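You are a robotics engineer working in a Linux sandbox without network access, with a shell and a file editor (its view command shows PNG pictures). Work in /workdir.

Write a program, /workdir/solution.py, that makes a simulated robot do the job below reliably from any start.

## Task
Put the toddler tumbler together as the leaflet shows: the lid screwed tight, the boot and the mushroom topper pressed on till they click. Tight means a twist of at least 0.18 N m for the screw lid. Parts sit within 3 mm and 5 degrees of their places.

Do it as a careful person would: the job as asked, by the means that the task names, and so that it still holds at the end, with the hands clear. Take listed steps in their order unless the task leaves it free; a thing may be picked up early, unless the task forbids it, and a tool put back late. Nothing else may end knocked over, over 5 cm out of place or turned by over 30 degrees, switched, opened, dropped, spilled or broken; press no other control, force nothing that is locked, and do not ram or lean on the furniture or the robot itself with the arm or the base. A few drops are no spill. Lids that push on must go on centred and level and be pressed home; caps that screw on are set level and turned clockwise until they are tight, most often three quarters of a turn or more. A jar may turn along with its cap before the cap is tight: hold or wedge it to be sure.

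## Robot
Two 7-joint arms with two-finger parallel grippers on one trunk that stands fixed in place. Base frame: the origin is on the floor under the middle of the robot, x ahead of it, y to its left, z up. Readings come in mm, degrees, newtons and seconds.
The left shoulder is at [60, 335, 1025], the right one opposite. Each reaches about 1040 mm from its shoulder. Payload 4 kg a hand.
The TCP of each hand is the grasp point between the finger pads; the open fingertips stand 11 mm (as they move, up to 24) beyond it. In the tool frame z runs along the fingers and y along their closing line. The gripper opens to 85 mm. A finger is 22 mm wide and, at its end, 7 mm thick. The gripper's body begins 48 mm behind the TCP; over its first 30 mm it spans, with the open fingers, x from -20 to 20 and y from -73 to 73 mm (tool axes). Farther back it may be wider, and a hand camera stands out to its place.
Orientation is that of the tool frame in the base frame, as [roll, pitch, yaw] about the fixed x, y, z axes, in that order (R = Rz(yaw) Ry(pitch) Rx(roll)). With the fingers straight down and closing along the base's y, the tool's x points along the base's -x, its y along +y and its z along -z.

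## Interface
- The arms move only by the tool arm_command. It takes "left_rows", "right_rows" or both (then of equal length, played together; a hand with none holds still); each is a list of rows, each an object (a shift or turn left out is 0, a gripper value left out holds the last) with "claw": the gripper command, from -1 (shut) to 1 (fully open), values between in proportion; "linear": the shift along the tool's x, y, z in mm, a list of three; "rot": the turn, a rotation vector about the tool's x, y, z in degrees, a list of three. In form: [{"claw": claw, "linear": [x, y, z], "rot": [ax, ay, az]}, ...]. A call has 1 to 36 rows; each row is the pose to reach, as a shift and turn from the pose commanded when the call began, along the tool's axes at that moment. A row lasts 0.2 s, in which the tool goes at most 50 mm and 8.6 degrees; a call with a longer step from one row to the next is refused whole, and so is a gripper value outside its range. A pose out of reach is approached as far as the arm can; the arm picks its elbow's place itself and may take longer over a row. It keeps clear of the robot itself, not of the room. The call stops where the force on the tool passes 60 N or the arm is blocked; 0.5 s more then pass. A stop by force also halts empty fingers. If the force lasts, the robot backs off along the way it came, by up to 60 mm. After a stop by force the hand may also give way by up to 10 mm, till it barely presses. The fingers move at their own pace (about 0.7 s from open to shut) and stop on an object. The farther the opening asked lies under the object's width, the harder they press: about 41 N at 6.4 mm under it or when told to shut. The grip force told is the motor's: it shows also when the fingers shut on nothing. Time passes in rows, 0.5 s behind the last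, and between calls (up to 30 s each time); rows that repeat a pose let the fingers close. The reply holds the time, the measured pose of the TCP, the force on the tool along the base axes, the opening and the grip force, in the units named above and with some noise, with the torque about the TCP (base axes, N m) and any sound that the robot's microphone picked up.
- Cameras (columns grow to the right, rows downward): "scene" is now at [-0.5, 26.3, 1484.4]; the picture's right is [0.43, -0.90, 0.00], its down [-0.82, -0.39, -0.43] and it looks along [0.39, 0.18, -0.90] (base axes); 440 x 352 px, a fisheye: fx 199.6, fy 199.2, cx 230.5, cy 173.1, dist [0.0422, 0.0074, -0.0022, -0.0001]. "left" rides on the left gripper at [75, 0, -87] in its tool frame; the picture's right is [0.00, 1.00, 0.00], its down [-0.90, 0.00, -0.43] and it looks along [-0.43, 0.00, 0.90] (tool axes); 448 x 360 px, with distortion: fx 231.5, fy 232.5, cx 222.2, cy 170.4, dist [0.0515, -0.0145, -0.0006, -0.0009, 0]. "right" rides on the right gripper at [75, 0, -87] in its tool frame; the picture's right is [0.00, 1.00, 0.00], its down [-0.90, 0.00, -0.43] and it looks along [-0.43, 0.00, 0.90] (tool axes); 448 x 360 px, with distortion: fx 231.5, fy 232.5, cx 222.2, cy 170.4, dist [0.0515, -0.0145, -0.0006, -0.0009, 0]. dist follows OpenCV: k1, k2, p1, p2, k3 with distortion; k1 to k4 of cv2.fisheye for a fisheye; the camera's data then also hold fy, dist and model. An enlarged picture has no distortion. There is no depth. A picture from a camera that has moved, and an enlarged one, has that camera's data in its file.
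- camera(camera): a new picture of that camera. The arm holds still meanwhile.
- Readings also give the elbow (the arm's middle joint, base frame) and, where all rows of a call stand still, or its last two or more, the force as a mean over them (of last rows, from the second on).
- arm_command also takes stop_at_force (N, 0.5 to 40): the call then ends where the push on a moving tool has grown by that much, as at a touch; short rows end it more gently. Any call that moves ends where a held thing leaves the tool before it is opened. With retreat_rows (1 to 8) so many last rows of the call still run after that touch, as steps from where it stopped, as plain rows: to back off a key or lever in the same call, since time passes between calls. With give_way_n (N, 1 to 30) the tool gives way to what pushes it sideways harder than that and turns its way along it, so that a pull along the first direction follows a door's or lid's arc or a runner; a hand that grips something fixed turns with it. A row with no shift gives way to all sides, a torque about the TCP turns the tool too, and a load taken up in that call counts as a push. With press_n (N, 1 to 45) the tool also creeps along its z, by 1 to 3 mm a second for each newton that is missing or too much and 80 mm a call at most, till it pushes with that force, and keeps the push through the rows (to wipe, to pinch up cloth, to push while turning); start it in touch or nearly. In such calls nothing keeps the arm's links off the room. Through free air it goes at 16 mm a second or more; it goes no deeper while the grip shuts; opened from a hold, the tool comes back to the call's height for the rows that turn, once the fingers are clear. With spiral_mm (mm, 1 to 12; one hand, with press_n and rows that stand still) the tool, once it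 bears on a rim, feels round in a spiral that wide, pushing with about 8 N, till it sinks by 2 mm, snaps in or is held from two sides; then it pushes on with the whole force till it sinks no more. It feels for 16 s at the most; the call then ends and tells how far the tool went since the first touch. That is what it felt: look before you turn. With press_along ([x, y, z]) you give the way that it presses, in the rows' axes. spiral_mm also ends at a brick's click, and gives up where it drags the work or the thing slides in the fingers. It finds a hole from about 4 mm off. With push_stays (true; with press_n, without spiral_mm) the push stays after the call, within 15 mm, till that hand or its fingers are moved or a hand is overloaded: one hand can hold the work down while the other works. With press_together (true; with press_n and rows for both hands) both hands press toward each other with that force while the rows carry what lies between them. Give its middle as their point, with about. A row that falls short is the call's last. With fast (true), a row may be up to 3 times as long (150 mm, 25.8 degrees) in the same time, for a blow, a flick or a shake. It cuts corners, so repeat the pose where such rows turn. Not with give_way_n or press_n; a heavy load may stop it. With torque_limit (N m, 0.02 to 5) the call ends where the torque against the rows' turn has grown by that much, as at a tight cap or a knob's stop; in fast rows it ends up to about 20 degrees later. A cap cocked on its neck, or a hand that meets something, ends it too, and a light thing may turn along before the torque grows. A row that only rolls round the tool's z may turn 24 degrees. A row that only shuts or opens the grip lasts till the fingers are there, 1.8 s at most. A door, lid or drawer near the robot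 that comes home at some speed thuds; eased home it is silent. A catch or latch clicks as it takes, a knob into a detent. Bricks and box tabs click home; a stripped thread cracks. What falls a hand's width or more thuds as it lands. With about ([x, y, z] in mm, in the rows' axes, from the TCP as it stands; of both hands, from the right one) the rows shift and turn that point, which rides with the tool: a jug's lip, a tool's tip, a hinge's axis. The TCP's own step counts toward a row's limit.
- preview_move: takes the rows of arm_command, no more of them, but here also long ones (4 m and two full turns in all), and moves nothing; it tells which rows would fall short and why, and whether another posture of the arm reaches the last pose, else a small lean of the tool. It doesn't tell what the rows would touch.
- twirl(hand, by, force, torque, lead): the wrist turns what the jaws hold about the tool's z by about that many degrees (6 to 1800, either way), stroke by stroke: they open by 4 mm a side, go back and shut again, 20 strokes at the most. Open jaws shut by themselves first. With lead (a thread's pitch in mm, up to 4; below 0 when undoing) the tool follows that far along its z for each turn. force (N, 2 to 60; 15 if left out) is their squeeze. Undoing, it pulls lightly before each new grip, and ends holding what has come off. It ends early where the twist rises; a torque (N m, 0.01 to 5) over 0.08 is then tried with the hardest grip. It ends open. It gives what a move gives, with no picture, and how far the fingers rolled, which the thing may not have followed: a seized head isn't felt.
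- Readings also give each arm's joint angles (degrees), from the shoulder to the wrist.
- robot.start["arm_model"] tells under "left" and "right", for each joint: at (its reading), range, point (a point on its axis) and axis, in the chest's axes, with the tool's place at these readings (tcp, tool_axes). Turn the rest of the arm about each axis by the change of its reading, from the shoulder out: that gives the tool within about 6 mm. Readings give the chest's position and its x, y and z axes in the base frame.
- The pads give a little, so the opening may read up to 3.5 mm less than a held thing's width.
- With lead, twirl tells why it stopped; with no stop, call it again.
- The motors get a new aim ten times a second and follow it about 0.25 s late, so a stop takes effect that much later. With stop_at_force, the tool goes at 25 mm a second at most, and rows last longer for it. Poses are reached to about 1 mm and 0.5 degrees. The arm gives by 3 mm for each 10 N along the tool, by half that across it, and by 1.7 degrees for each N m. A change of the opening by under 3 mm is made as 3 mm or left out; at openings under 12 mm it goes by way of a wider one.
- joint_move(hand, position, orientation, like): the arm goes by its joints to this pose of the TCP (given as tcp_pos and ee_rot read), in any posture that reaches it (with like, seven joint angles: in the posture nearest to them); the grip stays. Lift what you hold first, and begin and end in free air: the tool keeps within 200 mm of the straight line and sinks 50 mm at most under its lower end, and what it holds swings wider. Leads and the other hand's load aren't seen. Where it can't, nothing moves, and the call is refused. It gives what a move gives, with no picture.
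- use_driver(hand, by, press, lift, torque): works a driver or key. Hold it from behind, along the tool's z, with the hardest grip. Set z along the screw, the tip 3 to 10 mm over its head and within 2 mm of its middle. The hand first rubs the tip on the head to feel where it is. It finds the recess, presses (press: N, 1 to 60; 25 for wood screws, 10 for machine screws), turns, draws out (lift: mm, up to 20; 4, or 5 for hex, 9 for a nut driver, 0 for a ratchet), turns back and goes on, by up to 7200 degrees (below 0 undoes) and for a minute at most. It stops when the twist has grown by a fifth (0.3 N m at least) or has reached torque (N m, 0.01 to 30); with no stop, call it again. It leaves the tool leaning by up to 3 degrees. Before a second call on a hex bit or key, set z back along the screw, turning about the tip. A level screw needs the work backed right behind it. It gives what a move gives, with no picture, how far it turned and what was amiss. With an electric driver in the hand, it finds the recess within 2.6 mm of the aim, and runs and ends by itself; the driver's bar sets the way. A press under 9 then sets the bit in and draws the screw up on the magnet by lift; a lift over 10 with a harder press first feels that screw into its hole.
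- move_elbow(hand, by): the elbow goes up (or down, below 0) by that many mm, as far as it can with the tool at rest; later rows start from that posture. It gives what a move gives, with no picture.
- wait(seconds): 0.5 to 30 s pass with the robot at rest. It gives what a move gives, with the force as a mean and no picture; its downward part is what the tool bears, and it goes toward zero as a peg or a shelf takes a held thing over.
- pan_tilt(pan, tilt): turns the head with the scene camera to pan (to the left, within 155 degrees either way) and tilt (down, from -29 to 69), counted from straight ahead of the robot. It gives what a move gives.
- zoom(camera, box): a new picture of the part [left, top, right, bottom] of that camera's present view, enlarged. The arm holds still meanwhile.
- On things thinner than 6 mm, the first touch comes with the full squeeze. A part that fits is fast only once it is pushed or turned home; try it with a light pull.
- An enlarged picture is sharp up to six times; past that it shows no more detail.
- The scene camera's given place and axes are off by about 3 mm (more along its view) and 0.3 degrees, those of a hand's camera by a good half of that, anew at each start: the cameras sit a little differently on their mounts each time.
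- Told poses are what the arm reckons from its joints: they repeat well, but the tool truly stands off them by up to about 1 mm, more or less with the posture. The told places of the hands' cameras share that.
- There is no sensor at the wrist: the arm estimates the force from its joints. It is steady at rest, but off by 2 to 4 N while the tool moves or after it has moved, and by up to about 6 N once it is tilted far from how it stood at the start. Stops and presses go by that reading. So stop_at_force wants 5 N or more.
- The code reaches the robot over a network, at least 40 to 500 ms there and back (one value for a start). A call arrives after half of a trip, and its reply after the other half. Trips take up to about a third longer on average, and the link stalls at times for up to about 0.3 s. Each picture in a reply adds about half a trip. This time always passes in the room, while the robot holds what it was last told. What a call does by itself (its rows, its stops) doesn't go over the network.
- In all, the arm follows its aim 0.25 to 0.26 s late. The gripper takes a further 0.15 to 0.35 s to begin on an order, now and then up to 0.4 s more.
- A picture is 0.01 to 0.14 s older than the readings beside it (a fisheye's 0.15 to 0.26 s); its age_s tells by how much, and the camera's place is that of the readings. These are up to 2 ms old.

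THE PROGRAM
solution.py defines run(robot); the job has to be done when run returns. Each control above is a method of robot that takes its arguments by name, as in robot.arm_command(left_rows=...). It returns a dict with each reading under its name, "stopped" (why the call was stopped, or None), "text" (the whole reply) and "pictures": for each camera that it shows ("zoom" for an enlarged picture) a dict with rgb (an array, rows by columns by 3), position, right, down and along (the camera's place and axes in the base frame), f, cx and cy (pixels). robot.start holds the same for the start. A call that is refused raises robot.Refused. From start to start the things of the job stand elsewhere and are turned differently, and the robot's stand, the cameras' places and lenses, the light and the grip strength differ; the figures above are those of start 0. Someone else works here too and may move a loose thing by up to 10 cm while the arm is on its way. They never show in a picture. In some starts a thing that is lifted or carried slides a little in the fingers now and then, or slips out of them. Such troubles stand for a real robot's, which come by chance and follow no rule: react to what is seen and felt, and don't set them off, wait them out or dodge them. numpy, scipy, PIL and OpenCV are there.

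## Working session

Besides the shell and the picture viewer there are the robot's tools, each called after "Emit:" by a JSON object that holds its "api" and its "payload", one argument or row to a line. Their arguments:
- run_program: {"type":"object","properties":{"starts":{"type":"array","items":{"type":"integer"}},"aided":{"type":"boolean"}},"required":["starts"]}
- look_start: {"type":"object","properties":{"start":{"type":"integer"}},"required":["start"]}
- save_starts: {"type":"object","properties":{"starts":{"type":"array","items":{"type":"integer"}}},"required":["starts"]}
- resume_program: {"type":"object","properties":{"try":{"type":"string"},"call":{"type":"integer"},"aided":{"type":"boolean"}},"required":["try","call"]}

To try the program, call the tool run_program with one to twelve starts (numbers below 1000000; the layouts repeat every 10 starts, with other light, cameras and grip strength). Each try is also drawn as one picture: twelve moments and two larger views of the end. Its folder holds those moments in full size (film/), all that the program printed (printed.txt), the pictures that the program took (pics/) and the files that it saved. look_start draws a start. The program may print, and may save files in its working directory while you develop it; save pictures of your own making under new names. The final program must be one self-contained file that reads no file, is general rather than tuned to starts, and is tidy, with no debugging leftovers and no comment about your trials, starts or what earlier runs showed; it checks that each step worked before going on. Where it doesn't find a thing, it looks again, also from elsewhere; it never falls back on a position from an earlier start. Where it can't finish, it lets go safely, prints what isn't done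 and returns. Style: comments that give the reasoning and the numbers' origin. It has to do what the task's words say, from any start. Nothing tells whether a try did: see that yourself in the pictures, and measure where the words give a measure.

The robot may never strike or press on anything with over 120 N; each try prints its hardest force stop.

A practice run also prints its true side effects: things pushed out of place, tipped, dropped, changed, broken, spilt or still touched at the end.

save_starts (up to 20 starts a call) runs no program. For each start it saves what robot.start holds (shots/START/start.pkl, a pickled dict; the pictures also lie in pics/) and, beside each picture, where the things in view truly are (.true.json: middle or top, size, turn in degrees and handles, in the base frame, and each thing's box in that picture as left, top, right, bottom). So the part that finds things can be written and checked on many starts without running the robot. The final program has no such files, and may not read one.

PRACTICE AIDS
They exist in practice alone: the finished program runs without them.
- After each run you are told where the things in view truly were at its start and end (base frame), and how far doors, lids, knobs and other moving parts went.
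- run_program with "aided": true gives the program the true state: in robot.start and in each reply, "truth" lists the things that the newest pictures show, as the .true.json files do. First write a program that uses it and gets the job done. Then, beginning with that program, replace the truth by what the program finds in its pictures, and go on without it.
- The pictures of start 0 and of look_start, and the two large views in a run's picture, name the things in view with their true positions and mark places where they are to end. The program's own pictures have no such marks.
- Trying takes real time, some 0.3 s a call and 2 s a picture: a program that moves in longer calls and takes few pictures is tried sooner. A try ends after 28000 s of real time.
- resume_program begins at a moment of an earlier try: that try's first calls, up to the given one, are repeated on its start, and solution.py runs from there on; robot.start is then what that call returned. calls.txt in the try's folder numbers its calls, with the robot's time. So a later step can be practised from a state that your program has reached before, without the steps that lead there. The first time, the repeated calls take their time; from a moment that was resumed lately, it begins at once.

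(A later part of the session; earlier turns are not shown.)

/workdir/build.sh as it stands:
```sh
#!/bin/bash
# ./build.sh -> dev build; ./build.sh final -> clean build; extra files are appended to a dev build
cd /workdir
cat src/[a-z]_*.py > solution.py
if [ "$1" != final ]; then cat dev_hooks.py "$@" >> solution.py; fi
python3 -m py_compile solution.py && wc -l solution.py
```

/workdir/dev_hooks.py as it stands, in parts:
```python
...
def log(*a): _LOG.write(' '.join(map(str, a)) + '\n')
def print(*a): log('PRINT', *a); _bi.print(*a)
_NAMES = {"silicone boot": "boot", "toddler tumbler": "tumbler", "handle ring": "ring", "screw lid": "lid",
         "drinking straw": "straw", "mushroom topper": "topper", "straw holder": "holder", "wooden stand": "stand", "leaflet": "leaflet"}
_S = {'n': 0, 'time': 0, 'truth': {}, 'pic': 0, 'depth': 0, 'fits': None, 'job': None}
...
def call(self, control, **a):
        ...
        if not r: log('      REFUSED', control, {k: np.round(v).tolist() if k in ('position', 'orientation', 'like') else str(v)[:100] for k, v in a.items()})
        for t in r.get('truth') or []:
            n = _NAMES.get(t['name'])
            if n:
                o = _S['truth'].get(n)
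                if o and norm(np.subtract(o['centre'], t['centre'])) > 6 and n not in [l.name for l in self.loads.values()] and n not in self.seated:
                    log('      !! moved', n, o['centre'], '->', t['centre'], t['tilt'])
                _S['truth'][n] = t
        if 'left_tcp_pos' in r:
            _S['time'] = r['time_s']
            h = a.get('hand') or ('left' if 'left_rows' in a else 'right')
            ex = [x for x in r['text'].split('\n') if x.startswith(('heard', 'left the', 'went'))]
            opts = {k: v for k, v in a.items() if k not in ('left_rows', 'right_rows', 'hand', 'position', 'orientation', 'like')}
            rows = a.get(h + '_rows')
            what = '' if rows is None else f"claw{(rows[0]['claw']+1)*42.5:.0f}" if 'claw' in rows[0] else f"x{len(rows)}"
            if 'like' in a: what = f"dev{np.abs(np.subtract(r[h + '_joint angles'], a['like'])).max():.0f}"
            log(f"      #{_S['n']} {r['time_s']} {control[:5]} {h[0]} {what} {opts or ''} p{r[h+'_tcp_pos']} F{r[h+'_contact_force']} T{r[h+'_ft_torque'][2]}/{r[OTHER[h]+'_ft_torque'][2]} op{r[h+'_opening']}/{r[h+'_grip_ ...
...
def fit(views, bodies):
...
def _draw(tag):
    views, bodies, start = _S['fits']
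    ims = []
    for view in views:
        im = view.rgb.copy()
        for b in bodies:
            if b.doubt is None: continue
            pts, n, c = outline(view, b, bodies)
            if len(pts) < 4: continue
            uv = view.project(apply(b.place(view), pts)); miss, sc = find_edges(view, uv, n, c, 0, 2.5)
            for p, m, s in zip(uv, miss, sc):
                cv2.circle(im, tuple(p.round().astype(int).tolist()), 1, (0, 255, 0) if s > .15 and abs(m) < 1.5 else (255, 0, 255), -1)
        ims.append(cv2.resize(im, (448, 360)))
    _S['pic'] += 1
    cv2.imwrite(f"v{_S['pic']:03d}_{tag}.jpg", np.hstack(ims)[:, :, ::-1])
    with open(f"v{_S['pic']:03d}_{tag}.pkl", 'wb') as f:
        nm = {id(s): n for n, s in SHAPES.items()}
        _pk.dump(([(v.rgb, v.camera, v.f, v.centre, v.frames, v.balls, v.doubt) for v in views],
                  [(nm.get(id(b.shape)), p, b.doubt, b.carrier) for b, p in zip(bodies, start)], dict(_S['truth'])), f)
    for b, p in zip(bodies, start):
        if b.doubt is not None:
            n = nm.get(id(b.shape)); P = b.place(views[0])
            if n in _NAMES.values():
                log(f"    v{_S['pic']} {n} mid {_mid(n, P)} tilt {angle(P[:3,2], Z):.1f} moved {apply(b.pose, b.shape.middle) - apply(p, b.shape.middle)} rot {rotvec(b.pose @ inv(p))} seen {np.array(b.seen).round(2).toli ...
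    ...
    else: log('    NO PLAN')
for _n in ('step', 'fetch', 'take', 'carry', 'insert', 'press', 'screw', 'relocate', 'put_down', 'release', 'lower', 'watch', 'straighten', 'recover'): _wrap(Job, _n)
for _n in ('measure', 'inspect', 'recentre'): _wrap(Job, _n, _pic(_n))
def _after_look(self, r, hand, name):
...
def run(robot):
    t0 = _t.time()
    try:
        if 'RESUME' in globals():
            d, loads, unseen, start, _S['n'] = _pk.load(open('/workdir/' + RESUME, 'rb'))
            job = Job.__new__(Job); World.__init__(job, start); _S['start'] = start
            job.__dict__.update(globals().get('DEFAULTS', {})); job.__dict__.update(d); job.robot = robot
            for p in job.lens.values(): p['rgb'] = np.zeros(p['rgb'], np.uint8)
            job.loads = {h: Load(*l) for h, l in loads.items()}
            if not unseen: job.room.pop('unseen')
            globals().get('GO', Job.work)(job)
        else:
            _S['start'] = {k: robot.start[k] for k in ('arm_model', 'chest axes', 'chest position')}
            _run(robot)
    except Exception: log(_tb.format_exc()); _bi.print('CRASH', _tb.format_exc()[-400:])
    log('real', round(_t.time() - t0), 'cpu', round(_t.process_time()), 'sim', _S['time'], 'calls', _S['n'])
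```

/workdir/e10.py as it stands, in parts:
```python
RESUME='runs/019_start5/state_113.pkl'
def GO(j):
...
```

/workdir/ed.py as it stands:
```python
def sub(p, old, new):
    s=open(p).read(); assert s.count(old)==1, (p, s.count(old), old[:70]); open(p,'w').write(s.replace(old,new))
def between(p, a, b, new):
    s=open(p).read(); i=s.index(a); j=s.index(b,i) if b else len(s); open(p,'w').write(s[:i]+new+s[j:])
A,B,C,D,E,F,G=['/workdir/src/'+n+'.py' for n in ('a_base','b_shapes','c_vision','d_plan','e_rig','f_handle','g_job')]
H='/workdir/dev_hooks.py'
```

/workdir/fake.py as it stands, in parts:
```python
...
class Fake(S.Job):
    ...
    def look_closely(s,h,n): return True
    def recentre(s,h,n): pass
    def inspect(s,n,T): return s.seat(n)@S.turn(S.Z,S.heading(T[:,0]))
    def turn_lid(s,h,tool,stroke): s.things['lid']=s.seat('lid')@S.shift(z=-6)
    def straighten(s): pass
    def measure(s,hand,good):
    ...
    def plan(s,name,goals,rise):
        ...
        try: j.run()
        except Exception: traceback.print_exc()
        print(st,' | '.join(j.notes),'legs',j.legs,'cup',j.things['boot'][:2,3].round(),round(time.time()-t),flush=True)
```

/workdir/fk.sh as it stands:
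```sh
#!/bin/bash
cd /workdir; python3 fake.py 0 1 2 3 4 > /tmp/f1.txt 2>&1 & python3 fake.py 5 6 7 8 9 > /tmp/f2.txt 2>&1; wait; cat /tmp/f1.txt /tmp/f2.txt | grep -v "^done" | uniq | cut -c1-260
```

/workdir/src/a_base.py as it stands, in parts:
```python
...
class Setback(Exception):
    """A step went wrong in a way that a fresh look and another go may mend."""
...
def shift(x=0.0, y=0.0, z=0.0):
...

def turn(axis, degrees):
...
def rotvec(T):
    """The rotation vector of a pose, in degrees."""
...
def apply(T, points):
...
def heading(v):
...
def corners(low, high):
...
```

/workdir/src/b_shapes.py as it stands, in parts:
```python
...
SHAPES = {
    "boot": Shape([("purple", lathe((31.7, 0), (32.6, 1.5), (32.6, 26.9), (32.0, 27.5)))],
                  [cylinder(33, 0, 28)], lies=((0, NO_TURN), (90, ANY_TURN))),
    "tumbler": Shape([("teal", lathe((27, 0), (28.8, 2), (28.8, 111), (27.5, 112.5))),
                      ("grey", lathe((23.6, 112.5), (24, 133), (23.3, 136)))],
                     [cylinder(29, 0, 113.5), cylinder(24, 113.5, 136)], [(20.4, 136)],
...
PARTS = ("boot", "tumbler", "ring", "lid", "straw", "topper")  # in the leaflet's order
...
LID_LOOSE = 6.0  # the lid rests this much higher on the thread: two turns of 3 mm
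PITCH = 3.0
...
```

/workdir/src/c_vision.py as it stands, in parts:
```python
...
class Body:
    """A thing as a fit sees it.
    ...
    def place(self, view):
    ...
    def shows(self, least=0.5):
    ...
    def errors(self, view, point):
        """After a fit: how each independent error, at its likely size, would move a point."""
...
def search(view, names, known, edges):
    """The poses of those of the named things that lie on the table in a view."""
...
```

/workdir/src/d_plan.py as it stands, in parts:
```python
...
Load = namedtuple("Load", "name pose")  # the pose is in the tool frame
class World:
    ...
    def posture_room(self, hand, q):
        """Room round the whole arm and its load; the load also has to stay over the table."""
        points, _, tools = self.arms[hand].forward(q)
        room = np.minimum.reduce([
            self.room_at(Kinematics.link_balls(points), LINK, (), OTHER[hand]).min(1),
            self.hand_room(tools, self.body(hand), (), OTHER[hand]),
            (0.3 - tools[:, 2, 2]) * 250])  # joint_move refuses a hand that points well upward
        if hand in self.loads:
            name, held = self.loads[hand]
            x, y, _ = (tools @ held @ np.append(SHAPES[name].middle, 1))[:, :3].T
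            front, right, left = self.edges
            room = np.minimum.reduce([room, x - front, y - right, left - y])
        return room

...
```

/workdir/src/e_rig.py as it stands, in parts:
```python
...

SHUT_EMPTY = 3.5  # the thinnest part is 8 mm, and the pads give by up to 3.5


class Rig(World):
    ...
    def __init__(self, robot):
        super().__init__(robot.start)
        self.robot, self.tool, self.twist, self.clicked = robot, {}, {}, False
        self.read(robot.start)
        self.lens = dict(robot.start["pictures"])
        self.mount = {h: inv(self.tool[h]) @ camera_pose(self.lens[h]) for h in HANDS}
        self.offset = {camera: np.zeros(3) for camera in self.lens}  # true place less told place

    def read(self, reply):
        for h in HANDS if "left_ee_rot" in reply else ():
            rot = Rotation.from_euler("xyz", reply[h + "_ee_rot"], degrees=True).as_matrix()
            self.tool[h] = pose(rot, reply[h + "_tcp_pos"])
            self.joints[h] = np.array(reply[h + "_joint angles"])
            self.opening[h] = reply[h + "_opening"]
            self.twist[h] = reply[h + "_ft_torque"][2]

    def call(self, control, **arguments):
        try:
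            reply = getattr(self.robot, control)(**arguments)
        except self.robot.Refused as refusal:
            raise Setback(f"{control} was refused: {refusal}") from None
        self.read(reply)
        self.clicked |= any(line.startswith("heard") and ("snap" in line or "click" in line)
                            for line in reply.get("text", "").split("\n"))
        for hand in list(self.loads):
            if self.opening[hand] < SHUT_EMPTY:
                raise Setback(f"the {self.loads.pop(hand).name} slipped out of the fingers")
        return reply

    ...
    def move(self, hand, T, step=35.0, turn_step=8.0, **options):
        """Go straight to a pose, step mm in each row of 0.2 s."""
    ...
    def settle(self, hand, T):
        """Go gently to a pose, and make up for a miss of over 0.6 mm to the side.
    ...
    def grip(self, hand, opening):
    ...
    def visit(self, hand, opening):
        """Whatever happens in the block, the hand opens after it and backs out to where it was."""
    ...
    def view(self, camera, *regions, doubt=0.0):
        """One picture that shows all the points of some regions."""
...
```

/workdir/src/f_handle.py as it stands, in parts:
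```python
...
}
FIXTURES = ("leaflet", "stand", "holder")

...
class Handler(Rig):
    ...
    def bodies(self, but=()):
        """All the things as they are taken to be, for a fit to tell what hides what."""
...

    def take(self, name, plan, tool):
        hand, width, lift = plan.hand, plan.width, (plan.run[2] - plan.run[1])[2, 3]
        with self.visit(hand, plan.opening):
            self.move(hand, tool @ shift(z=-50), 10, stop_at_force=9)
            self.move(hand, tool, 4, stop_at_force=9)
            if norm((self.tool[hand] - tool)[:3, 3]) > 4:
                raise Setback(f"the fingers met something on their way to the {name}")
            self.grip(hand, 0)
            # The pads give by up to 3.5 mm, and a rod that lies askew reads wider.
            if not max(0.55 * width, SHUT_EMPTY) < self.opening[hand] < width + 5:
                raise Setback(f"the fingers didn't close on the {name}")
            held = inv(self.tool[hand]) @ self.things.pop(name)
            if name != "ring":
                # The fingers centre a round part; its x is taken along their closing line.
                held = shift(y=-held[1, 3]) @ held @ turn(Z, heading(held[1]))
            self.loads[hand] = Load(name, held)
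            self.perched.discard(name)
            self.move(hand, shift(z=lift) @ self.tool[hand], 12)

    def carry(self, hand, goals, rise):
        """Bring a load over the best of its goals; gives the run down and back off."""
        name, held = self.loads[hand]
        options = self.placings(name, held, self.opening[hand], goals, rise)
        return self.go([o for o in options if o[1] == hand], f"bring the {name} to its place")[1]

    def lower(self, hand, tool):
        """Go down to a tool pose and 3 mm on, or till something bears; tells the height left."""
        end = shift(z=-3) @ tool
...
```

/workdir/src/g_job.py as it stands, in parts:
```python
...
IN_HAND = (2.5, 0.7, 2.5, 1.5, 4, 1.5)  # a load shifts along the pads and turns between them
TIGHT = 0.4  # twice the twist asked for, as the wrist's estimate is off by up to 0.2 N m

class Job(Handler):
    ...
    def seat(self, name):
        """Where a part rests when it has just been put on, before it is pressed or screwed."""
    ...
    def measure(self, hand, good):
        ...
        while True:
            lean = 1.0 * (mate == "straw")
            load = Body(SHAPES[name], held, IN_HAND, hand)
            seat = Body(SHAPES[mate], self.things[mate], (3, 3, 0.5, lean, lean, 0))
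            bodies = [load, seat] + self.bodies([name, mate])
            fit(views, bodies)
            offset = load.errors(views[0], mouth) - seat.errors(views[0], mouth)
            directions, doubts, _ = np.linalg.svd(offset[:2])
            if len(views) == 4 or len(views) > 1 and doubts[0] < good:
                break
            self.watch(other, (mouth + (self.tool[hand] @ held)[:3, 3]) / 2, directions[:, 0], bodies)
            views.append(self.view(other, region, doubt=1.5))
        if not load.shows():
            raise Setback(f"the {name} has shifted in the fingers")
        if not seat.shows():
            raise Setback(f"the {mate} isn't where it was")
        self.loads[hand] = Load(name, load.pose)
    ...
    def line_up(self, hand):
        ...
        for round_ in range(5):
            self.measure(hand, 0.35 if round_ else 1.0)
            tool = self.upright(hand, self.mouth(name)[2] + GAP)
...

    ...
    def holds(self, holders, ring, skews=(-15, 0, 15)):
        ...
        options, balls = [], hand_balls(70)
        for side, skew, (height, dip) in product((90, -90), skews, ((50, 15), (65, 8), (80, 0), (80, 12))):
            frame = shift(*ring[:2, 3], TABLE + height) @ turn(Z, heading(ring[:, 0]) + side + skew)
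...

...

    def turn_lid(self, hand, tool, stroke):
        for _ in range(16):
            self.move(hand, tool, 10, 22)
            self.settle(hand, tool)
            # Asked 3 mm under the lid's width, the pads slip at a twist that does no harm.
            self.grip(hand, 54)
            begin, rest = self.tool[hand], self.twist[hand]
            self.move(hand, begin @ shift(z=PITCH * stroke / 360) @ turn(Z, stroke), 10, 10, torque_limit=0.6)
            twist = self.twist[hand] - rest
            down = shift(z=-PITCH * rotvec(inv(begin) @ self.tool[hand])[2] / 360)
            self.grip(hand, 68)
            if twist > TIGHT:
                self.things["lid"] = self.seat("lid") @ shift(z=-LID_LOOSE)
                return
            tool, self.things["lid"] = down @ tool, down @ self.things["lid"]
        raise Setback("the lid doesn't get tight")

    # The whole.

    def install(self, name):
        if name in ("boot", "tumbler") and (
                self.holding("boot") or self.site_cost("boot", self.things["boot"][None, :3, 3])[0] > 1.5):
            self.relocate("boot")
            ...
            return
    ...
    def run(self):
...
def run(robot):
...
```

```bash
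cd /workdir
python3 - <<'EOF'
from ed import *
sub(D,"(0.3 - tools[:, 2, 2]) * 250])  # joint_move refuses a hand that points well upward","(0.13 - tools[:, 2, 2]) * 250])  # joint_move won't tip the hand up beyond level")
sub(G,"((50, 15), (65, 8), (80, 0), (80, 12))","((50, 15), (65, 8), (80, 5), (80, 12))")
sub(E,'''SHUT_EMPTY = 3.5  # the thinnest part is 8 mm, and the pads give by up to 3.5
''','''SHUT_EMPTY = 3.5  # the thinnest part is 8 mm, and the pads give by up to 3.5
SLACK = 2.0  # a grip force under this is the motor's idling
''')
sub(E,"self.robot, self.tool, self.twist, self.clicked = robot, {}, {}, False","self.robot, self.tool, self.twist, self.gripping = robot, {}, {}, {}\n        self.clicked = False")
sub(E,'''            self.twist[h] = reply[h + "_ft_torque"][2]
''','''            self.twist[h] = reply[h + "_ft_torque"][2]
            self.gripping[h] = self.opening[h] > SHUT_EMPTY and reply[h + "_grip_force"] > SLACK
''')
sub(E,"            if self.opening[hand] < SHUT_EMPTY:\n","            if not self.gripping[hand]:\n")
sub(F,'''FIXTURES = (''','''SOFT = ("boot", "topper")  # silicone: a full grip would squash them out of shape
FIXTURES = (''')
between(F,'    def take(self','    def carry','''    def take(self, name, plan, tool):
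        hand, width, lift = plan.hand, plan.width, (plan.run[2] - plan.run[1])[2, 3]
        with self.visit(hand, plan.opening):
            near = tool @ shift(z=-35)
            if not self.move(hand, near, 5, stop_at_force=9):
                # A last look, before the fingers go round it.
                body = Body(SHAPES[name], self.things[name], (1.5, 1.5, 1, 1, 1, 1))
                fit([self.view(hand, apply(tool, corners((-35, -45, -10), (35, 45, 30))))],
                    [body] + self.bodies([name]))
                if not body.shows(0.4):
                    raise Setback(f"the {name} was moved at the last moment")
                self.move(hand, tool, 4, stop_at_force=9)
            if norm((self.tool[hand] - tool)[:3, 3]) > 4:
                raise Setback(f"the fingers met something on their way to the {name}")
            self.grip(hand, width - 4.5 if name in SOFT else 0)
            # The pads give by up to 3.5 mm, and a rod that lies askew reads wider.
            if not (self.gripping[hand] and width - 6 < self.opening[hand] < width + 5):
                raise Setback(f"the fingers didn't close on the {name}")
            held = inv(self.tool[hand]) @ self.things.pop(name)
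            if name != "ring":
                # The fingers centre a round part; its x is taken along their closing line.
                held = shift(y=-held[1, 3]) @ held @ turn(Z, heading(held[1]))
            self.loads[hand] = Load(name, held)
            self.perched.discard(name)
            self.move(hand, shift(z=lift) @ self.tool[hand], 12)

''')
sub(G,"if len(views) == 4 or len(views) > 1 and doubts[0] < good:","if len(views) == 3 or len(views) > 1 and doubts[0] < good:")
sub(G,"self.measure(hand, 0.35 if round_ else 1.0)","self.measure(hand, 0.5 if round_ else 1.2)")
between(G,'    def turn_lid','    # The whole','''    def turn_lid(self, hand, tool, stroke):
        tight = 0
        for _ in range(16):
            self.move(hand, tool, 10, 22)
            self.settle(hand, tool)
            # Asked 3 to 4 mm under the lid's width, the pads slip at a twist that does no harm.
            self.grip(hand, 53 if tight else 54)
            begin, by = self.tool[hand], 25 if tight else stroke
            self.move(hand, begin @ shift(z=PITCH * by / 360) @ turn(Z, by), 10, 10, torque_limit=0.7)
            down = shift(z=-PITCH * rotvec(inv(begin) @ self.tool[hand])[2] / 360 * (not tight))
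            # What the wrist feels less once the fingers are open is the twist, free of its bias.
            twist = self.twist[hand]
            self.grip(hand, 68)
            twist -= self.twist[hand]
            if tight and twist > TIGHT:
                self.things["lid"] = self.seat("lid") @ shift(z=-LID_LOOSE)
                return
            tight = twist > TIGHT / 2
            tool, self.things["lid"] = down @ tool, down @ self.things["lid"]
        raise Setback("the lid doesn't get tight")

''')
sub(G,"TIGHT = 0.4  # twice the twist asked for, as the wrist's estimate is off by up to 0.2 N m","TIGHT = 0.36  # twice the twist asked for, as the wrist's estimate is off by 0.1 N m or so")
sub(H,'''    for b, p in zip(bodies, start):
        if b.doubt is not None:''','''    if tag == 'measure':
        at = apply(bodies[0].place(views[0]), np.zeros(3)); o = bodies[0].errors(views[0], at) - bodies[1].errors(views[0], at)
        log('    doubts', np.linalg.svd(o[:2])[1], len(views))
    for b, p in zip(bodies, start):
        if b.doubt is not None:''')
sub(H,"for _n in ('measure', 'inspect', 'recentre'): _wrap","for _n in ('measure', 'inspect', 'recentre', 'take'): _wrap")
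sub(H,"for _n in ('step', 'fetch', 'take', ","for _n in ('step', 'fetch', ")
EOF
./build.sh && ./fk.sh 2>&1 | cut -c1-200
```

```text
1838 solution.py
Traceback (most recent call last):
  File "/workdir/fake.py", line 59, in <module>
    try: j.run()
         ~~~~~^^
  File "/workdir/src/g_job.py", line 289, in run
    self.work()
    ~~~~~~~~~^^
  File "/workdir/src/g_job.py", line 297, in work
    self.step(PARTS[len(self.done)])
    ~~~~~~~~~^^^^^^^^^^^^^^^^^^^^^^^
  File "/workdir/src/g_job.py", line 272, in step
    self.install(name)
    ~~~~~~~~~~~~^^^^^^
  File "/workdir/src/g_job.py", line 256, in install
    self.relocate("boot")
    ~~~~~~~~~~~~~^^^^^^^^
  File "/workdir/src/f_handle.py", line 324, in relocate
    if not self.holding(name) and not self.fetch(name, self.clear_spots(name), 40):
                                      ~~~~~~~~~~^^^^^^^^^^^^^^^^^^^^^^^^^^^^^^^^^^
  File "/workdir/src/f_handle.py", line 240, in fetch
    self.take(name, plan, self.things[name] @ grip)
    ~~~~~~~~~^^^^^^^^^^^^^^^^^^^^^^^^^^^^^^^^^^^^^^
  File "/workdir/src/f_handle.py", line 251, in take
    fit([self.view(hand, apply(tool, corners((-35, -45, -10), (35, 45, 30))))],
         ~~~~~~~~~^^^^^^^^^^^^^^^^^^^^^^^^^^^^^^^^^^^^^^^^^^^^^^^^^^^^^^^^^^^
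  File "/workdir/src/e_rig.py", line 153, in view
    pictures = [self.enlarge(camera, points) for points in regions]
                ~~~~~~~~~~~~^^^^^^^^^^^^^^^^
  File "/workdir/src/e_rig.py", line 149, in enlarge
    return self.call("zoom", camera=camera, box=box)["pictures"]["zoom"]
           ~~~~~~~~~~~~~~~~~~~~~~~~~~~~~~~~~~~~~~~~~~~~~~~~~~~~~^^^^^^^^
KeyError: 'zoom'
0 boot l -20 r24 o18 1s legs 5 cup [676.  23.] 1
Traceback (most recent call last):
  File "/workdir/fake.py", line 59, in <module>
    try: j.run()
         ~~~~~^^
  File "/workdir/src/g_job.py", line 289, in run
    self.work()
    ~~~~~~~~~^^
  File "/workdir/src/g_job.py", line 297, in work
    self.step(PARTS[len(self.done)])
    ~~~~~~~~~^^^^^^^^^^^^^^^^^^^^^^^
  File "/workdir/src/g_job.py", line 272, in step
    self.install(name)
    ~~~~~~~~~~~~^^^^^^
  File "/workdir/src/g_job.py", line 260, in install
    if not self.holding(name) and not self.fetch(name, self.seats(name), self.rise(name)):
                                      ~~~~~~~~~~^^^^^^^^^^^^^^^^^^^^^^^^^^^^^^^^^^^^^^^^^
  File "/workdir/src/f_handle.py", line 240, in fetch
    self.take(name, plan, self.things[name] @ grip)
    ~~~~~~~~~^^^^^^^^^^^^^^^^^^^^^^^^^^^^^^^^^^^^^^
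  File "/workdir/src/f_handle.py", line 251, in take
    fit([self.view(hand, apply(tool, corners((-35, -45, -10), (35, 45, 30))))],
         ~~~~~~~~~^^^^^^^^^^^^^^^^^^^^^^^^^^^^^^^^^^^^^^^^^^^^^^^^^^^^^^^^^^^
  File "/workdir/src/e_rig.py", line 153, in view
    pictures = [self.enlarge(camera, points) for points in regions]
                ~~~~~~~~~~~~^^^^^^^^^^^^^^^^
  File "/workdir/src/e_rig.py", line 149, in enlarge
    return self.call("zoom", camera=camera, box=box)["pictures"]["zoom"]
           ~~~~~~~~~~~~~~~~~~~~~~~~~~~~~~~~~~~~~~~~~~~~~~~~~~~~~^^^^^^^^
KeyError: 'zoom'
1 tumb l 65 r53 o18 1s legs 5 cup [569. 174.] 1
Traceback (most recent call last):
  File "/workdir/fake.py", line 59, in <module>
    try: j.run()
         ~~~~~^^
  File "/workdir/src/g_job.py", line 289, in run
    self.work()
    ~~~~~~~~~^^
  File "/workdir/src/g_job.py", line 297, in work
    self.step(PARTS[len(self.done)])
    ~~~~~~~~~^^^^^^^^^^^^^^^^^^^^^^^
  File "/workdir/src/g_job.py", line 272, in step
    self.install(name)
    ~~~~~~~~~~~~^^^^^^
  File "/workdir/src/g_job.py", line 260, in install
    if not self.holding(name) and not self.fetch(name, self.seats(name), self.rise(name)):
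                                      ~~~~~~~~~~^^^^^^^^^^^^^^^^^^^^^^^^^^^^^^^^^^^^^^^^^
  File "/workdir/src/f_handle.py", line 240, in fetch
    self.take(name, plan, self.things[name] @ grip)
    ~~~~~~~~~^^^^^^^^^^^^^^^^^^^^^^^^^^^^^^^^^^^^^^
  File "/workdir/src/f_handle.py", line 251, in take
    fit([self.view(hand, apply(tool, corners((-35, -45, -10), (35, 45, 30))))],
         ~~~~~~~~~^^^^^^^^^^^^^^^^^^^^^^^^^^^^^^^^^^^^^^^^^^^^^^^^^^^^^^^^^^^
  File "/workdir/src/e_rig.py", line 153, in view
    pictures = [self.enlarge(camera, points) for points in regions]
                ~~~~~~~~~~~~^^^^^^^^^^^^^^^^
  File "/workdir/src/e_rig.py", line 149, in enlarge
    return self.call("zoom", camera=camera, box=box)["pictures"]["zoom"]
           ~~~~~~~~~~~~~~~~~~~~~~~~~~~~~~~~~~~~~~~~~~~~~~~~~~~~~^^^^^^^^
KeyError: 'zoom'
2 tumb l 65 r60 o18 1s legs 6 cup [565.  39.] 1
Traceback (most recent call last):
  File "/workdir/fake.py", line 59, in <module>
    try: j.run()
         ~~~~~^^
  File "/workdir/src/g_job.py", line 289, in run
    self.work()
    ~~~~~~~~~^^
  File "/workdir/src/g_job.py", line 297, in work
    self.step(PARTS[len(self.done)])
    ~~~~~~~~~^^^^^^^^^^^^^^^^^^^^^^^
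  File "/workdir/src/g_job.py", line 272, in step
    self.install(name)
    ~~~~~~~~~~~~^^^^^^
  File "/workdir/src/g_job.py", line 260, in install
    if not self.holding(name) and not self.fetch(name, self.seats(name), self.rise(name)):
                                      ~~~~~~~~~~^^^^^^^^^^^^^^^^^^^^^^^^^^^^^^^^^^^^^^^^^
  File "/workdir/src/f_handle.py", line 240, in fetch
    self.take(name, plan, self.things[name] @ grip)
    ~~~~~~~~~^^^^^^^^^^^^^^^^^^^^^^^^^^^^^^^^^^^^^^
  File "/workdir/src/f_handle.py", line 251, in take
    fit([self.view(hand, apply(tool, corners((-35, -45, -10), (35, 45, 30))))],
         ~~~~~~~~~^^^^^^^^^^^^^^^^^^^^^^^^^^^^^^^^^^^^^^^^^^^^^^^^^^^^^^^^^^^
  File "/workdir/src/e_rig.py", line 153, in view
    pictures = [self.enlarge(camera, points) for points in regions]
                ~~~~~~~~~~~~^^^^^^^^^^^^^^^^
  File "/workdir/src/e_rig.py", line 149, in enlarge
    return self.call("zoom", camera=camera, box=box)["pictures"]["zoom"]
           ~~~~~~~~~~~~~~~~~~~~~~~~~~~~~~~~~~~~~~~~~~~~~~~~~~~~~^^^^^^^^
KeyError: 'zoom'
3 tumb l 65 r8 o18 1s legs 5 cup [572.  46.] 1
Traceback (most recent call last):
  File "/workdir/fake.py", line 59, in <module>
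    try: j.run()
         ~~~~~^^
  File "/workdir/src/g_job.py", line 289, in run
    self.work()
    ~~~~~~~~~^^
  File "/workdir/src/g_job.py", line 297, in work
    self.step(PARTS[len(self.done)])
    ~~~~~~~~~^^^^^^^^^^^^^^^^^^^^^^^
  File "/workdir/src/g_job.py", line 272, in step
    self.install(name)
    ~~~~~~~~~~~~^^^^^^
  File "/workdir/src/g_job.py", line 256, in install
    self.relocate("boot")
    ~~~~~~~~~~~~~^^^^^^^^
  File "/workdir/src/f_handle.py", line 324, in relocate
    if not self.holding(name) and not self.fetch(name, self.clear_spots(name), 40):
                                      ~~~~~~~~~~^^^^^^^^^^^^^^^^^^^^^^^^^^^^^^^^^^
  File "/workdir/src/f_handle.py", line 240, in fetch
    self.take(name, plan, self.things[name] @ grip)
    ~~~~~~~~~^^^^^^^^^^^^^^^^^^^^^^^^^^^^^^^^^^^^^^
  File "/workdir/src/f_handle.py", line 251, in take
    fit([self.view(hand, apply(tool, corners((-35, -45, -10), (35, 45, 30))))],
         ~~~~~~~~~^^^^^^^^^^^^^^^^^^^^^^^^^^^^^^^^^^^^^^^^^^^^^^^^^^^^^^^^^^^
  File "/workdir/src/e_rig.py", line 153, in view
    pictures = [self.enlarge(camera, points) for points in regions]
                ~~~~~~~~~~~~^^^^^^^^^^^^^^^^
  File "/workdir/src/e_rig.py", line 149, in enlarge
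    return self.call("zoom", camera=camera, box=box)["pictures"]["zoom"]
           ~~~~~~~~~~~~~~~~~~~~~~~~~~~~~~~~~~~~~~~~~~~~~~~~~~~~~^^^^^^^^
KeyError: 'zoom'
4 boot r -20 r28 o18 1s legs 3 cup [643.   6.] 2
Traceback (most recent call last):
  File "/workdir/fake.py", line 59, in <module>
    try: j.run()
         ~~~~~^^
  File "/workdir/src/g_job.py", line 289, in run
    self.work()
    ~~~~~~~~~^^
  File "/workdir/src/g_job.py", line 297, in work
    self.step(PARTS[len(self.done)])
    ~~~~~~~~~^^^^^^^^^^^^^^^^^^^^^^^
  File "/workdir/src/g_job.py", line 272, in step
    self.install(name)
    ~~~~~~~~~~~~^^^^^^
  File "/workdir/src/g_job.py", line 260, in install
    if not self.holding(name) and not self.fetch(name, self.seats(name), self.rise(name)):
                                      ~~~~~~~~~~^^^^^^^^^^^^^^^^^^^^^^^^^^^^^^^^^^^^^^^^^
  File "/workdir/src/f_handle.py", line 240, in fetch
    self.take(name, plan, self.things[name] @ grip)
    ~~~~~~~~~^^^^^^^^^^^^^^^^^^^^^^^^^^^^^^^^^^^^^^
  File "/workdir/src/f_handle.py", line 251, in take
    fit([self.view(hand, apply(tool, corners((-35, -45, -10), (35, 45, 30))))],
         ~~~~~~~~~^^^^^^^^^^^^^^^^^^^^^^^^^^^^^^^^^^^^^^^^^^^^^^^^^^^^^^^^^^^
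  File "/workdir/src/e_rig.py", line 153, in view
    pictures = [self.enlarge(camera, points) for points in regions]
                ~~~~~~~~~~~~^^^^^^^^^^^^^^^^
  File "/workdir/src/e_rig.py", line 149, in enlarge
    return self.call("zoom", camera=camera, box=box)["pictures"]["zoom"]
           ~~~~~~~~~~~~~~~~~~~~~~~~~~~~~~~~~~~~~~~~~~~~~~~~~~~~~^^^^^^^^
KeyError: 'zoom'
5 tumb l -65 r16 o18 1s legs 4 cup [593. -51.] 1
Traceback (most recent call last):
  File "/workdir/fake.py", line 59, in <module>
    try: j.run()
         ~~~~~^^
  File "/workdir/src/g_job.py", line 289, in run
    self.work()
    ~~~~~~~~~^^
  File "/workdir/src/g_job.py", line 297, in work
    self.step(PARTS[len(self.done)])
    ~~~~~~~~~^^^^^^^^^^^^^^^^^^^^^^^
  File "/workdir/src/g_job.py", line 272, in step
    self.install(name)
    ~~~~~~~~~~~~^^^^^^
  File "/workdir/src/g_job.py", line 260, in install
    if not self.holding(name) and not self.fetch(name, self.seats(name), self.rise(name)):
                                      ~~~~~~~~~~^^^^^^^^^^^^^^^^^^^^^^^^^^^^^^^^^^^^^^^^^
  File "/workdir/src/f_handle.py", line 240, in fetch
    self.take(name, plan, self.things[name] @ grip)
    ~~~~~~~~~^^^^^^^^^^^^^^^^^^^^^^^^^^^^^^^^^^^^^^
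  File "/workdir/src/f_handle.py", line 251, in take
    fit([self.view(hand, apply(tool, corners((-35, -45, -10), (35, 45, 30))))],
         ~~~~~~~~~^^^^^^^^^^^^^^^^^^^^^^^^^^^^^^^^^^^^^^^^^^^^^^^^^^^^^^^^^^^
  File "/workdir/src/e_rig.py", line 153, in view
    pictures = [self.enlarge(camera, points) for points in regions]
                ~~~~~~~~~~~~^^^^^^^^^^^^^^^^
  File "/workdir/src/e_rig.py", line 149, in enlarge
    return self.call("zoom", camera=camera, box=box)["pictures"]["zoom"]
           ~~~~~~~~~~~~~~~~~~~~~~~~~~~~~~~~~~~~~~~~~~~~~~~~~~~~~^^^^^^^^
KeyError: 'zoom'
6 tumb r 80 r34 o18 1s legs 6 cup [600.  43.] 1
Traceback (most recent call last):
  File "/workdir/fake.py", line 59, in <module>
    try: j.run()
         ~~~~~^^
  File "/workdir/src/g_job.py", line 289, in run
    self.work()
    ~~~~~~~~~^^
  File "/workdir/src/g_job.py", line 297, in work
    self.step(PARTS[len(self.done)])
    ~~~~~~~~~^^^^^^^^^^^^^^^^^^^^^^^
  File "/workdir/src/g_job.py", line 272, in step
    self.install(name)
    ~~~~~~~~~~~~^^^^^^
  File "/workdir/src/g_job.py", line 260, in install
    if not self.holding(name) and not self.fetch(name, self.seats(name), self.rise(name)):
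                                      ~~~~~~~~~~^^^^^^^^^^^^^^^^^^^^^^^^^^^^^^^^^^^^^^^^^
  File "/workdir/src/f_handle.py", line 240, in fetch
    self.take(name, plan, self.things[name] @ grip)
    ~~~~~~~~~^^^^^^^^^^^^^^^^^^^^^^^^^^^^^^^^^^^^^^
  File "/workdir/src/f_handle.py", line 251, in take
    fit([self.view(hand, apply(tool, corners((-35, -45, -10), (35, 45, 30))))],
         ~~~~~~~~~^^^^^^^^^^^^^^^^^^^^^^^^^^^^^^^^^^^^^^^^^^^^^^^^^^^^^^^^^^^
  File "/workdir/src/e_rig.py", line 153, in view
    pictures = [self.enlarge(camera, points) for points in regions]
                ~~~~~~~~~~~~^^^^^^^^^^^^^^^^
  File "/workdir/src/e_rig.py", line 149, in enlarge
    return self.call("zoom", camera=camera, box=box)["pictures"]["zoom"]
           ~~~~~~~~~~~~~~~~~~~~~~~~~~~~~~~~~~~~~~~~~~~~~~~~~~~~~^^^^^^^^
KeyError: 'zoom'
7 tumb r 65 r19 o18 1s legs 6 cup [606.  10.] 1
Traceback (most recent call last):
  File "/workdir/fake.py", line 59, in <module>
    try: j.run()
         ~~~~~^^
  File "/workdir/src/g_job.py", line 289, in run
    self.work()
    ~~~~~~~~~^^
  File "/workdir/src/g_job.py", line 297, in work
    self.step(PARTS[len(self.done)])
    ~~~~~~~~~^^^^^^^^^^^^^^^^^^^^^^^
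  File "/workdir/src/g_job.py", line 272, in step
    self.install(name)
    ~~~~~~~~~~~~^^^^^^
  File "/workdir/src/g_job.py", line 260, in install
    if not self.holding(name) and not self.fetch(name, self.seats(name), self.rise(name)):
                                      ~~~~~~~~~~^^^^^^^^^^^^^^^^^^^^^^^^^^^^^^^^^^^^^^^^^
  File "/workdir/src/f_handle.py", line 240, in fetch
    self.take(name, plan, self.things[name] @ grip)
    ~~~~~~~~~^^^^^^^^^^^^^^^^^^^^^^^^^^^^^^^^^^^^^^
  File "/workdir/src/f_handle.py", line 251, in take
    fit([self.view(hand, apply(tool, corners((-35, -45, -10), (35, 45, 30))))],
         ~~~~~~~~~^^^^^^^^^^^^^^^^^^^^^^^^^^^^^^^^^^^^^^^^^^^^^^^^^^^^^^^^^^^
  File "/workdir/src/e_rig.py", line 153, in view
    pictures = [self.enlarge(camera, points) for points in regions]
                ~~~~~~~~~~~~^^^^^^^^^^^^^^^^
  File "/workdir/src/e_rig.py", line 149, in enlarge
    return self.call("zoom", camera=camera, box=box)["pictures"]["zoom"]
           ~~~~~~~~~~~~~~~~~~~~~~~~~~~~~~~~~~~~~~~~~~~~~~~~~~~~~^^^^^^^^
KeyError: 'zoom'
8 tumb l 95 r36 o18 0s legs 4 cup [623.  10.] 0
Traceback (most recent call last):
  File "/workdir/fake.py", line 59, in <module>
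    try: j.run()
         ~~~~~^^
  File "/workdir/src/g_job.py", line 289, in run
    self.work()
    ~~~~~~~~~^^
  File "/workdir/src/g_job.py", line 297, in work
    self.step(PARTS[len(self.done)])
    ~~~~~~~~~^^^^^^^^^^^^^^^^^^^^^^^
  File "/workdir/src/g_job.py", line 272, in step
    self.install(name)
    ~~~~~~~~~~~~^^^^^^
  File "/workdir/src/g_job.py", line 260, in install
    if not self.holding(name) and not self.fetch(name, self.seats(name), self.rise(name)):
                                      ~~~~~~~~~~^^^^^^^^^^^^^^^^^^^^^^^^^^^^^^^^^^^^^^^^^
  File "/workdir/src/f_handle.py", line 240, in fetch
    self.take(name, plan, self.things[name] @ grip)
    ~~~~~~~~~^^^^^^^^^^^^^^^^^^^^^^^^^^^^^^^^^^^^^^
  File "/workdir/src/f_handle.py", line 251, in take
    fit([self.view(hand, apply(tool, corners((-35, -45, -10), (35, 45, 30))))],
         ~~~~~~~~~^^^^^^^^^^^^^^^^^^^^^^^^^^^^^^^^^^^^^^^^^^^^^^^^^^^^^^^^^^^
  File "/workdir/src/e_rig.py", line 153, in view
    pictures = [self.enlarge(camera, points) for points in regions]
                ~~~~~~~~~~~~^^^^^^^^^^^^^^^^
  File "/workdir/src/e_rig.py", line 149, in enlarge
    return self.call("zoom", camera=camera, box=box)["pictures"]["zoom"]
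           ~~~~~~~~~~~~~~~~~~~~~~~~~~~~~~~~~~~~~~~~~~~~~~~~~~~~~^^^^^^^^
KeyError: 'zoom'
9 tumb r 95 r23 o18 0s legs 7 cup [624.   2.] 1
```

```bash
cd /workdir && python3 - <<'EOF'
from ed import *
between(F,'    def take(self','            if norm((self.tool[hand] - tool)','''    def last_look(self, hand, name, tool):
        """Make sure that a part is still there, just before the fingers go round it."""
        body = Body(SHAPES[name], self.things[name], (1.5, 1.5, 1, 1, 1, 1))
        view = self.view(hand, apply(tool, corners((-35, -45, -10), (35, 45, 30))))
        fit([view], [body] + self.bodies([name]))
        if not body.shows(0.4):
            raise Setback(f"the {name} was moved at the last moment")

    def take(self, name, plan, tool):
        hand, width, lift = plan.hand, plan.width, (plan.run[2] - plan.run[1])[2, 3]
        with self.visit(hand, plan.opening):
            if not self.move(hand, tool @ shift(z=-35), 5, stop_at_force=9):
                self.last_look(hand, name, tool)
                self.move(hand, tool, 4, stop_at_force=9)
''')
sub(H,"'recentre', 'take'): _wrap","'recentre', 'last_look'): _wrap")
sub(H,"for _n in ('step', 'fetch', ","for _n in ('step', 'fetch', 'take', ")
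sub('fake.py',"    def recentre(s,h,n): pass","    def recentre(s,h,n): pass\n    def last_look(s,*a): pass")
sub('fake.py',"except Exception: traceback.print_exc()","except Exception: print(' '.join(traceback.format_exc().split('\\n')[-5:]))")
sub('fake.py',"else 0)\n","else 0); s.gripping[h]=True\n")
EOF
./build.sh && ./fk.sh 2>&1 | cut -c1-200
```

```text
1840 solution.py
0 boot l -20 r24 o18 1s | tumb l 65 r15 o18 1s | ring l -40 x43 r17 o18 1s | lid l -20 r37 o18 1s | stra r -15 r60 o18 2s | topp l -20 r41 o18 1s legs 73 cup [580.  30.] 14
1 tumb l 65 r53 o18 1s | ring l -40 x43 r17 o18 1s | lid l -20 r24 o18 2s | stra r -30 r60 o18 1s | topp l -20 r17 o18 1s legs 60 cup [569. 174.] 12
2 tumb l 65 r60 o18 1s | ring l 90 x64 r60 o18 1s | lid r -20 r18 o18 1s | stra r -30 r60 o18 2s | topp r -20 r17 o18 1s legs 61 cup [565.  39.] 13
3 tumb l 65 r8 o18 1s | ring l -40 x-44 r60 o18 2s | lid l -20 r40 o18 1s | stra r -15 r60 o18 2s | topp r -20 r19 o18 1s legs 54 cup [572.  46.] 13
4 boot r -20 r28 o18 1s | tumb r -65 r60 o18 1s | ring l -55 x43 r4 o18 1s | lid r -20 r39 o18 1s | stra r -15 r60 o18 2s | topp l -20 r20 o18 1s legs 67 cup [595.  -0.] 15
5 tumb l -65 r16 o18 0s | ring l -25 x-44 r60 o18 2s | lid l -20 r51 o18 1s | stra r -15 r60 o18 2s | topp l -20 r49 o18 1s legs 55 cup [593. -51.] 11
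6 tumb r 80 r34 o18 1s | ring l -40 x-44 r44 o18 2s | lid l -20 r48 o18 1s | stra l -30 r60 o18 2s | topp l -20 r60 o18 1s legs 63 cup [600.  43.] 16
7 tumb r 65 r19 o18 1s | ring l -40 x-44 r60 o18 2s | lid l -20 r55 o18 1s | stra r -30 r60 o18 2s | topp l -20 r60 o18 1s legs 53 cup [606.  10.] 11
8 tumb l 95 r36 o18 0s | ring l -25 x43 r60 o18 2s | lid l -20 r38 o18 1s | stra r -30 r60 o18 2s | topp l -20 r59 o18 1s legs 64 cup [623.  10.] 12
9 tumb r 95 r23 o18 0s | ring l -25 x44 r40 o18 3s | lid r -20 r60 o18 1s | stra r -30 r60 o18 2s | topp l -20 r59 o18 1s legs 62 cup [624.   2.] 15
```

```bash
cd /workdir && python3 - <<'EOF'
from ed import *
sub(H,'''        if 'left_tcp_pos' in r:
''','''        for hh, l in self.loads.items():
            t = next((t for t in r.get('truth') or [] if _NAMES.get(t['name']) == l.name), None)
            if t:
                now = apply(inv(self.tool[hh]), t['centre']); key, old = _S.get('inhand', (None, None))
                if key == (hh, l.name) and norm(now - old) > 2.2: log('      !! slid', l.name, now - old, 'tilt', t['tilt'], 'at', t['centre'])
                _S['inhand'] = (hh, l.name), now
        if not self.loads: _S.pop('inhand', None)
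        if 'left_tcp_pos' in r:
''')
sub(H,'''    log('real',''','''    log('END', ' | '.join(f"{n} {_S['truth'][n]['centre']} {_S['truth'][n]['tilt']}" for n in PARTS if n in _S['truth']))
    log('real',''')
EOF
cat > summ.py <<'E'
import sys,re,glob
for d in sys.argv[1:]:
  for d in sorted(glob.glob(f'/workdir/runs/{d}_*')):
    L=open(d+'/log.txt').read().split('\n'); out=[]; tw=[]; prev=None; low=[]
    for l in L:
        if '!!' in l or 'PRINT' in l and 'done:' not in l or 'REFUSED' in l or 'Error' in l: out.append(l.strip()[:120])
        if 'heard' in l: out.append('['+l.split()[0]+' '+(re.findall(r"press_n': (\d+)",l) or [''])[0]+l.split('heard')[1][:25]+']')
        if 'stopped' in l and 'force on the tool cha' not in l and 'torque' not in l: out.append(l.split()[0]+' '+l[l.index('stopped'):][:100])
        m=re.search(r'dev(\d+)',l)
        if m and int(m.group(1))>15: out.append(l.split()[0]+' '+m.group(0))
        m=re.search(r' T(-?[\d.]+)/(-?[\d.]+) ',l)
        if m:
            t=float(m.group(1))
            if prev is not None: tw.append(round(prev-t,2))
            prev=t if 'torque_limit' in l else None
        m=re.search(r'v(\d+) (\w+) mid.*seen (\[.*?\]\])',l)
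        if m:
            s=eval(m.group(3)); n=sum(a for a,b in s)
            if n and (sum(a*b for a,b in s)/n<0.62 or n<45): low.append(f'v{m.group(1)}{m.group(2)[:4]}:{n:.0f}/{sum(a*b for a,b in s)/n:.2f}')
    print(d.split('/')[-1],L[-2] if len(L)>1 else '','twist',len(tw),tw[-4:],'low',*low); print('   ',' ; '.join(out))
E
./build.sh; python3 summ.py 019
```

```text
1848 solution.py
019_start5 real 555 cpu 35 sim 509.5 calls 281 twist 10 [-0.06, 0.0, 0.39, 0.42] low v22topp:240/0.53
    [#51 38: snap] ; #52 stopped in row 3 (right hand): the held thing left the tool; the commanded pose is now the measured  ; REFUSED joint_move {'hand': 'left', 'position': [464.0, 7.0, 1129.0], 'orientation': [-82.0, -21.0, -172.0], 'like': [-1 ; PRINT Setback: joint_move was refused: it found no way there; nothing moved ; #210 dev17 ; !! moved topper [750.0, 53.0, 753.0] -> [743.0, 116.0, 753.0] 0 ; PRINT Setback: the fingers didn't close on the topper ; [#279 20: snap]
```

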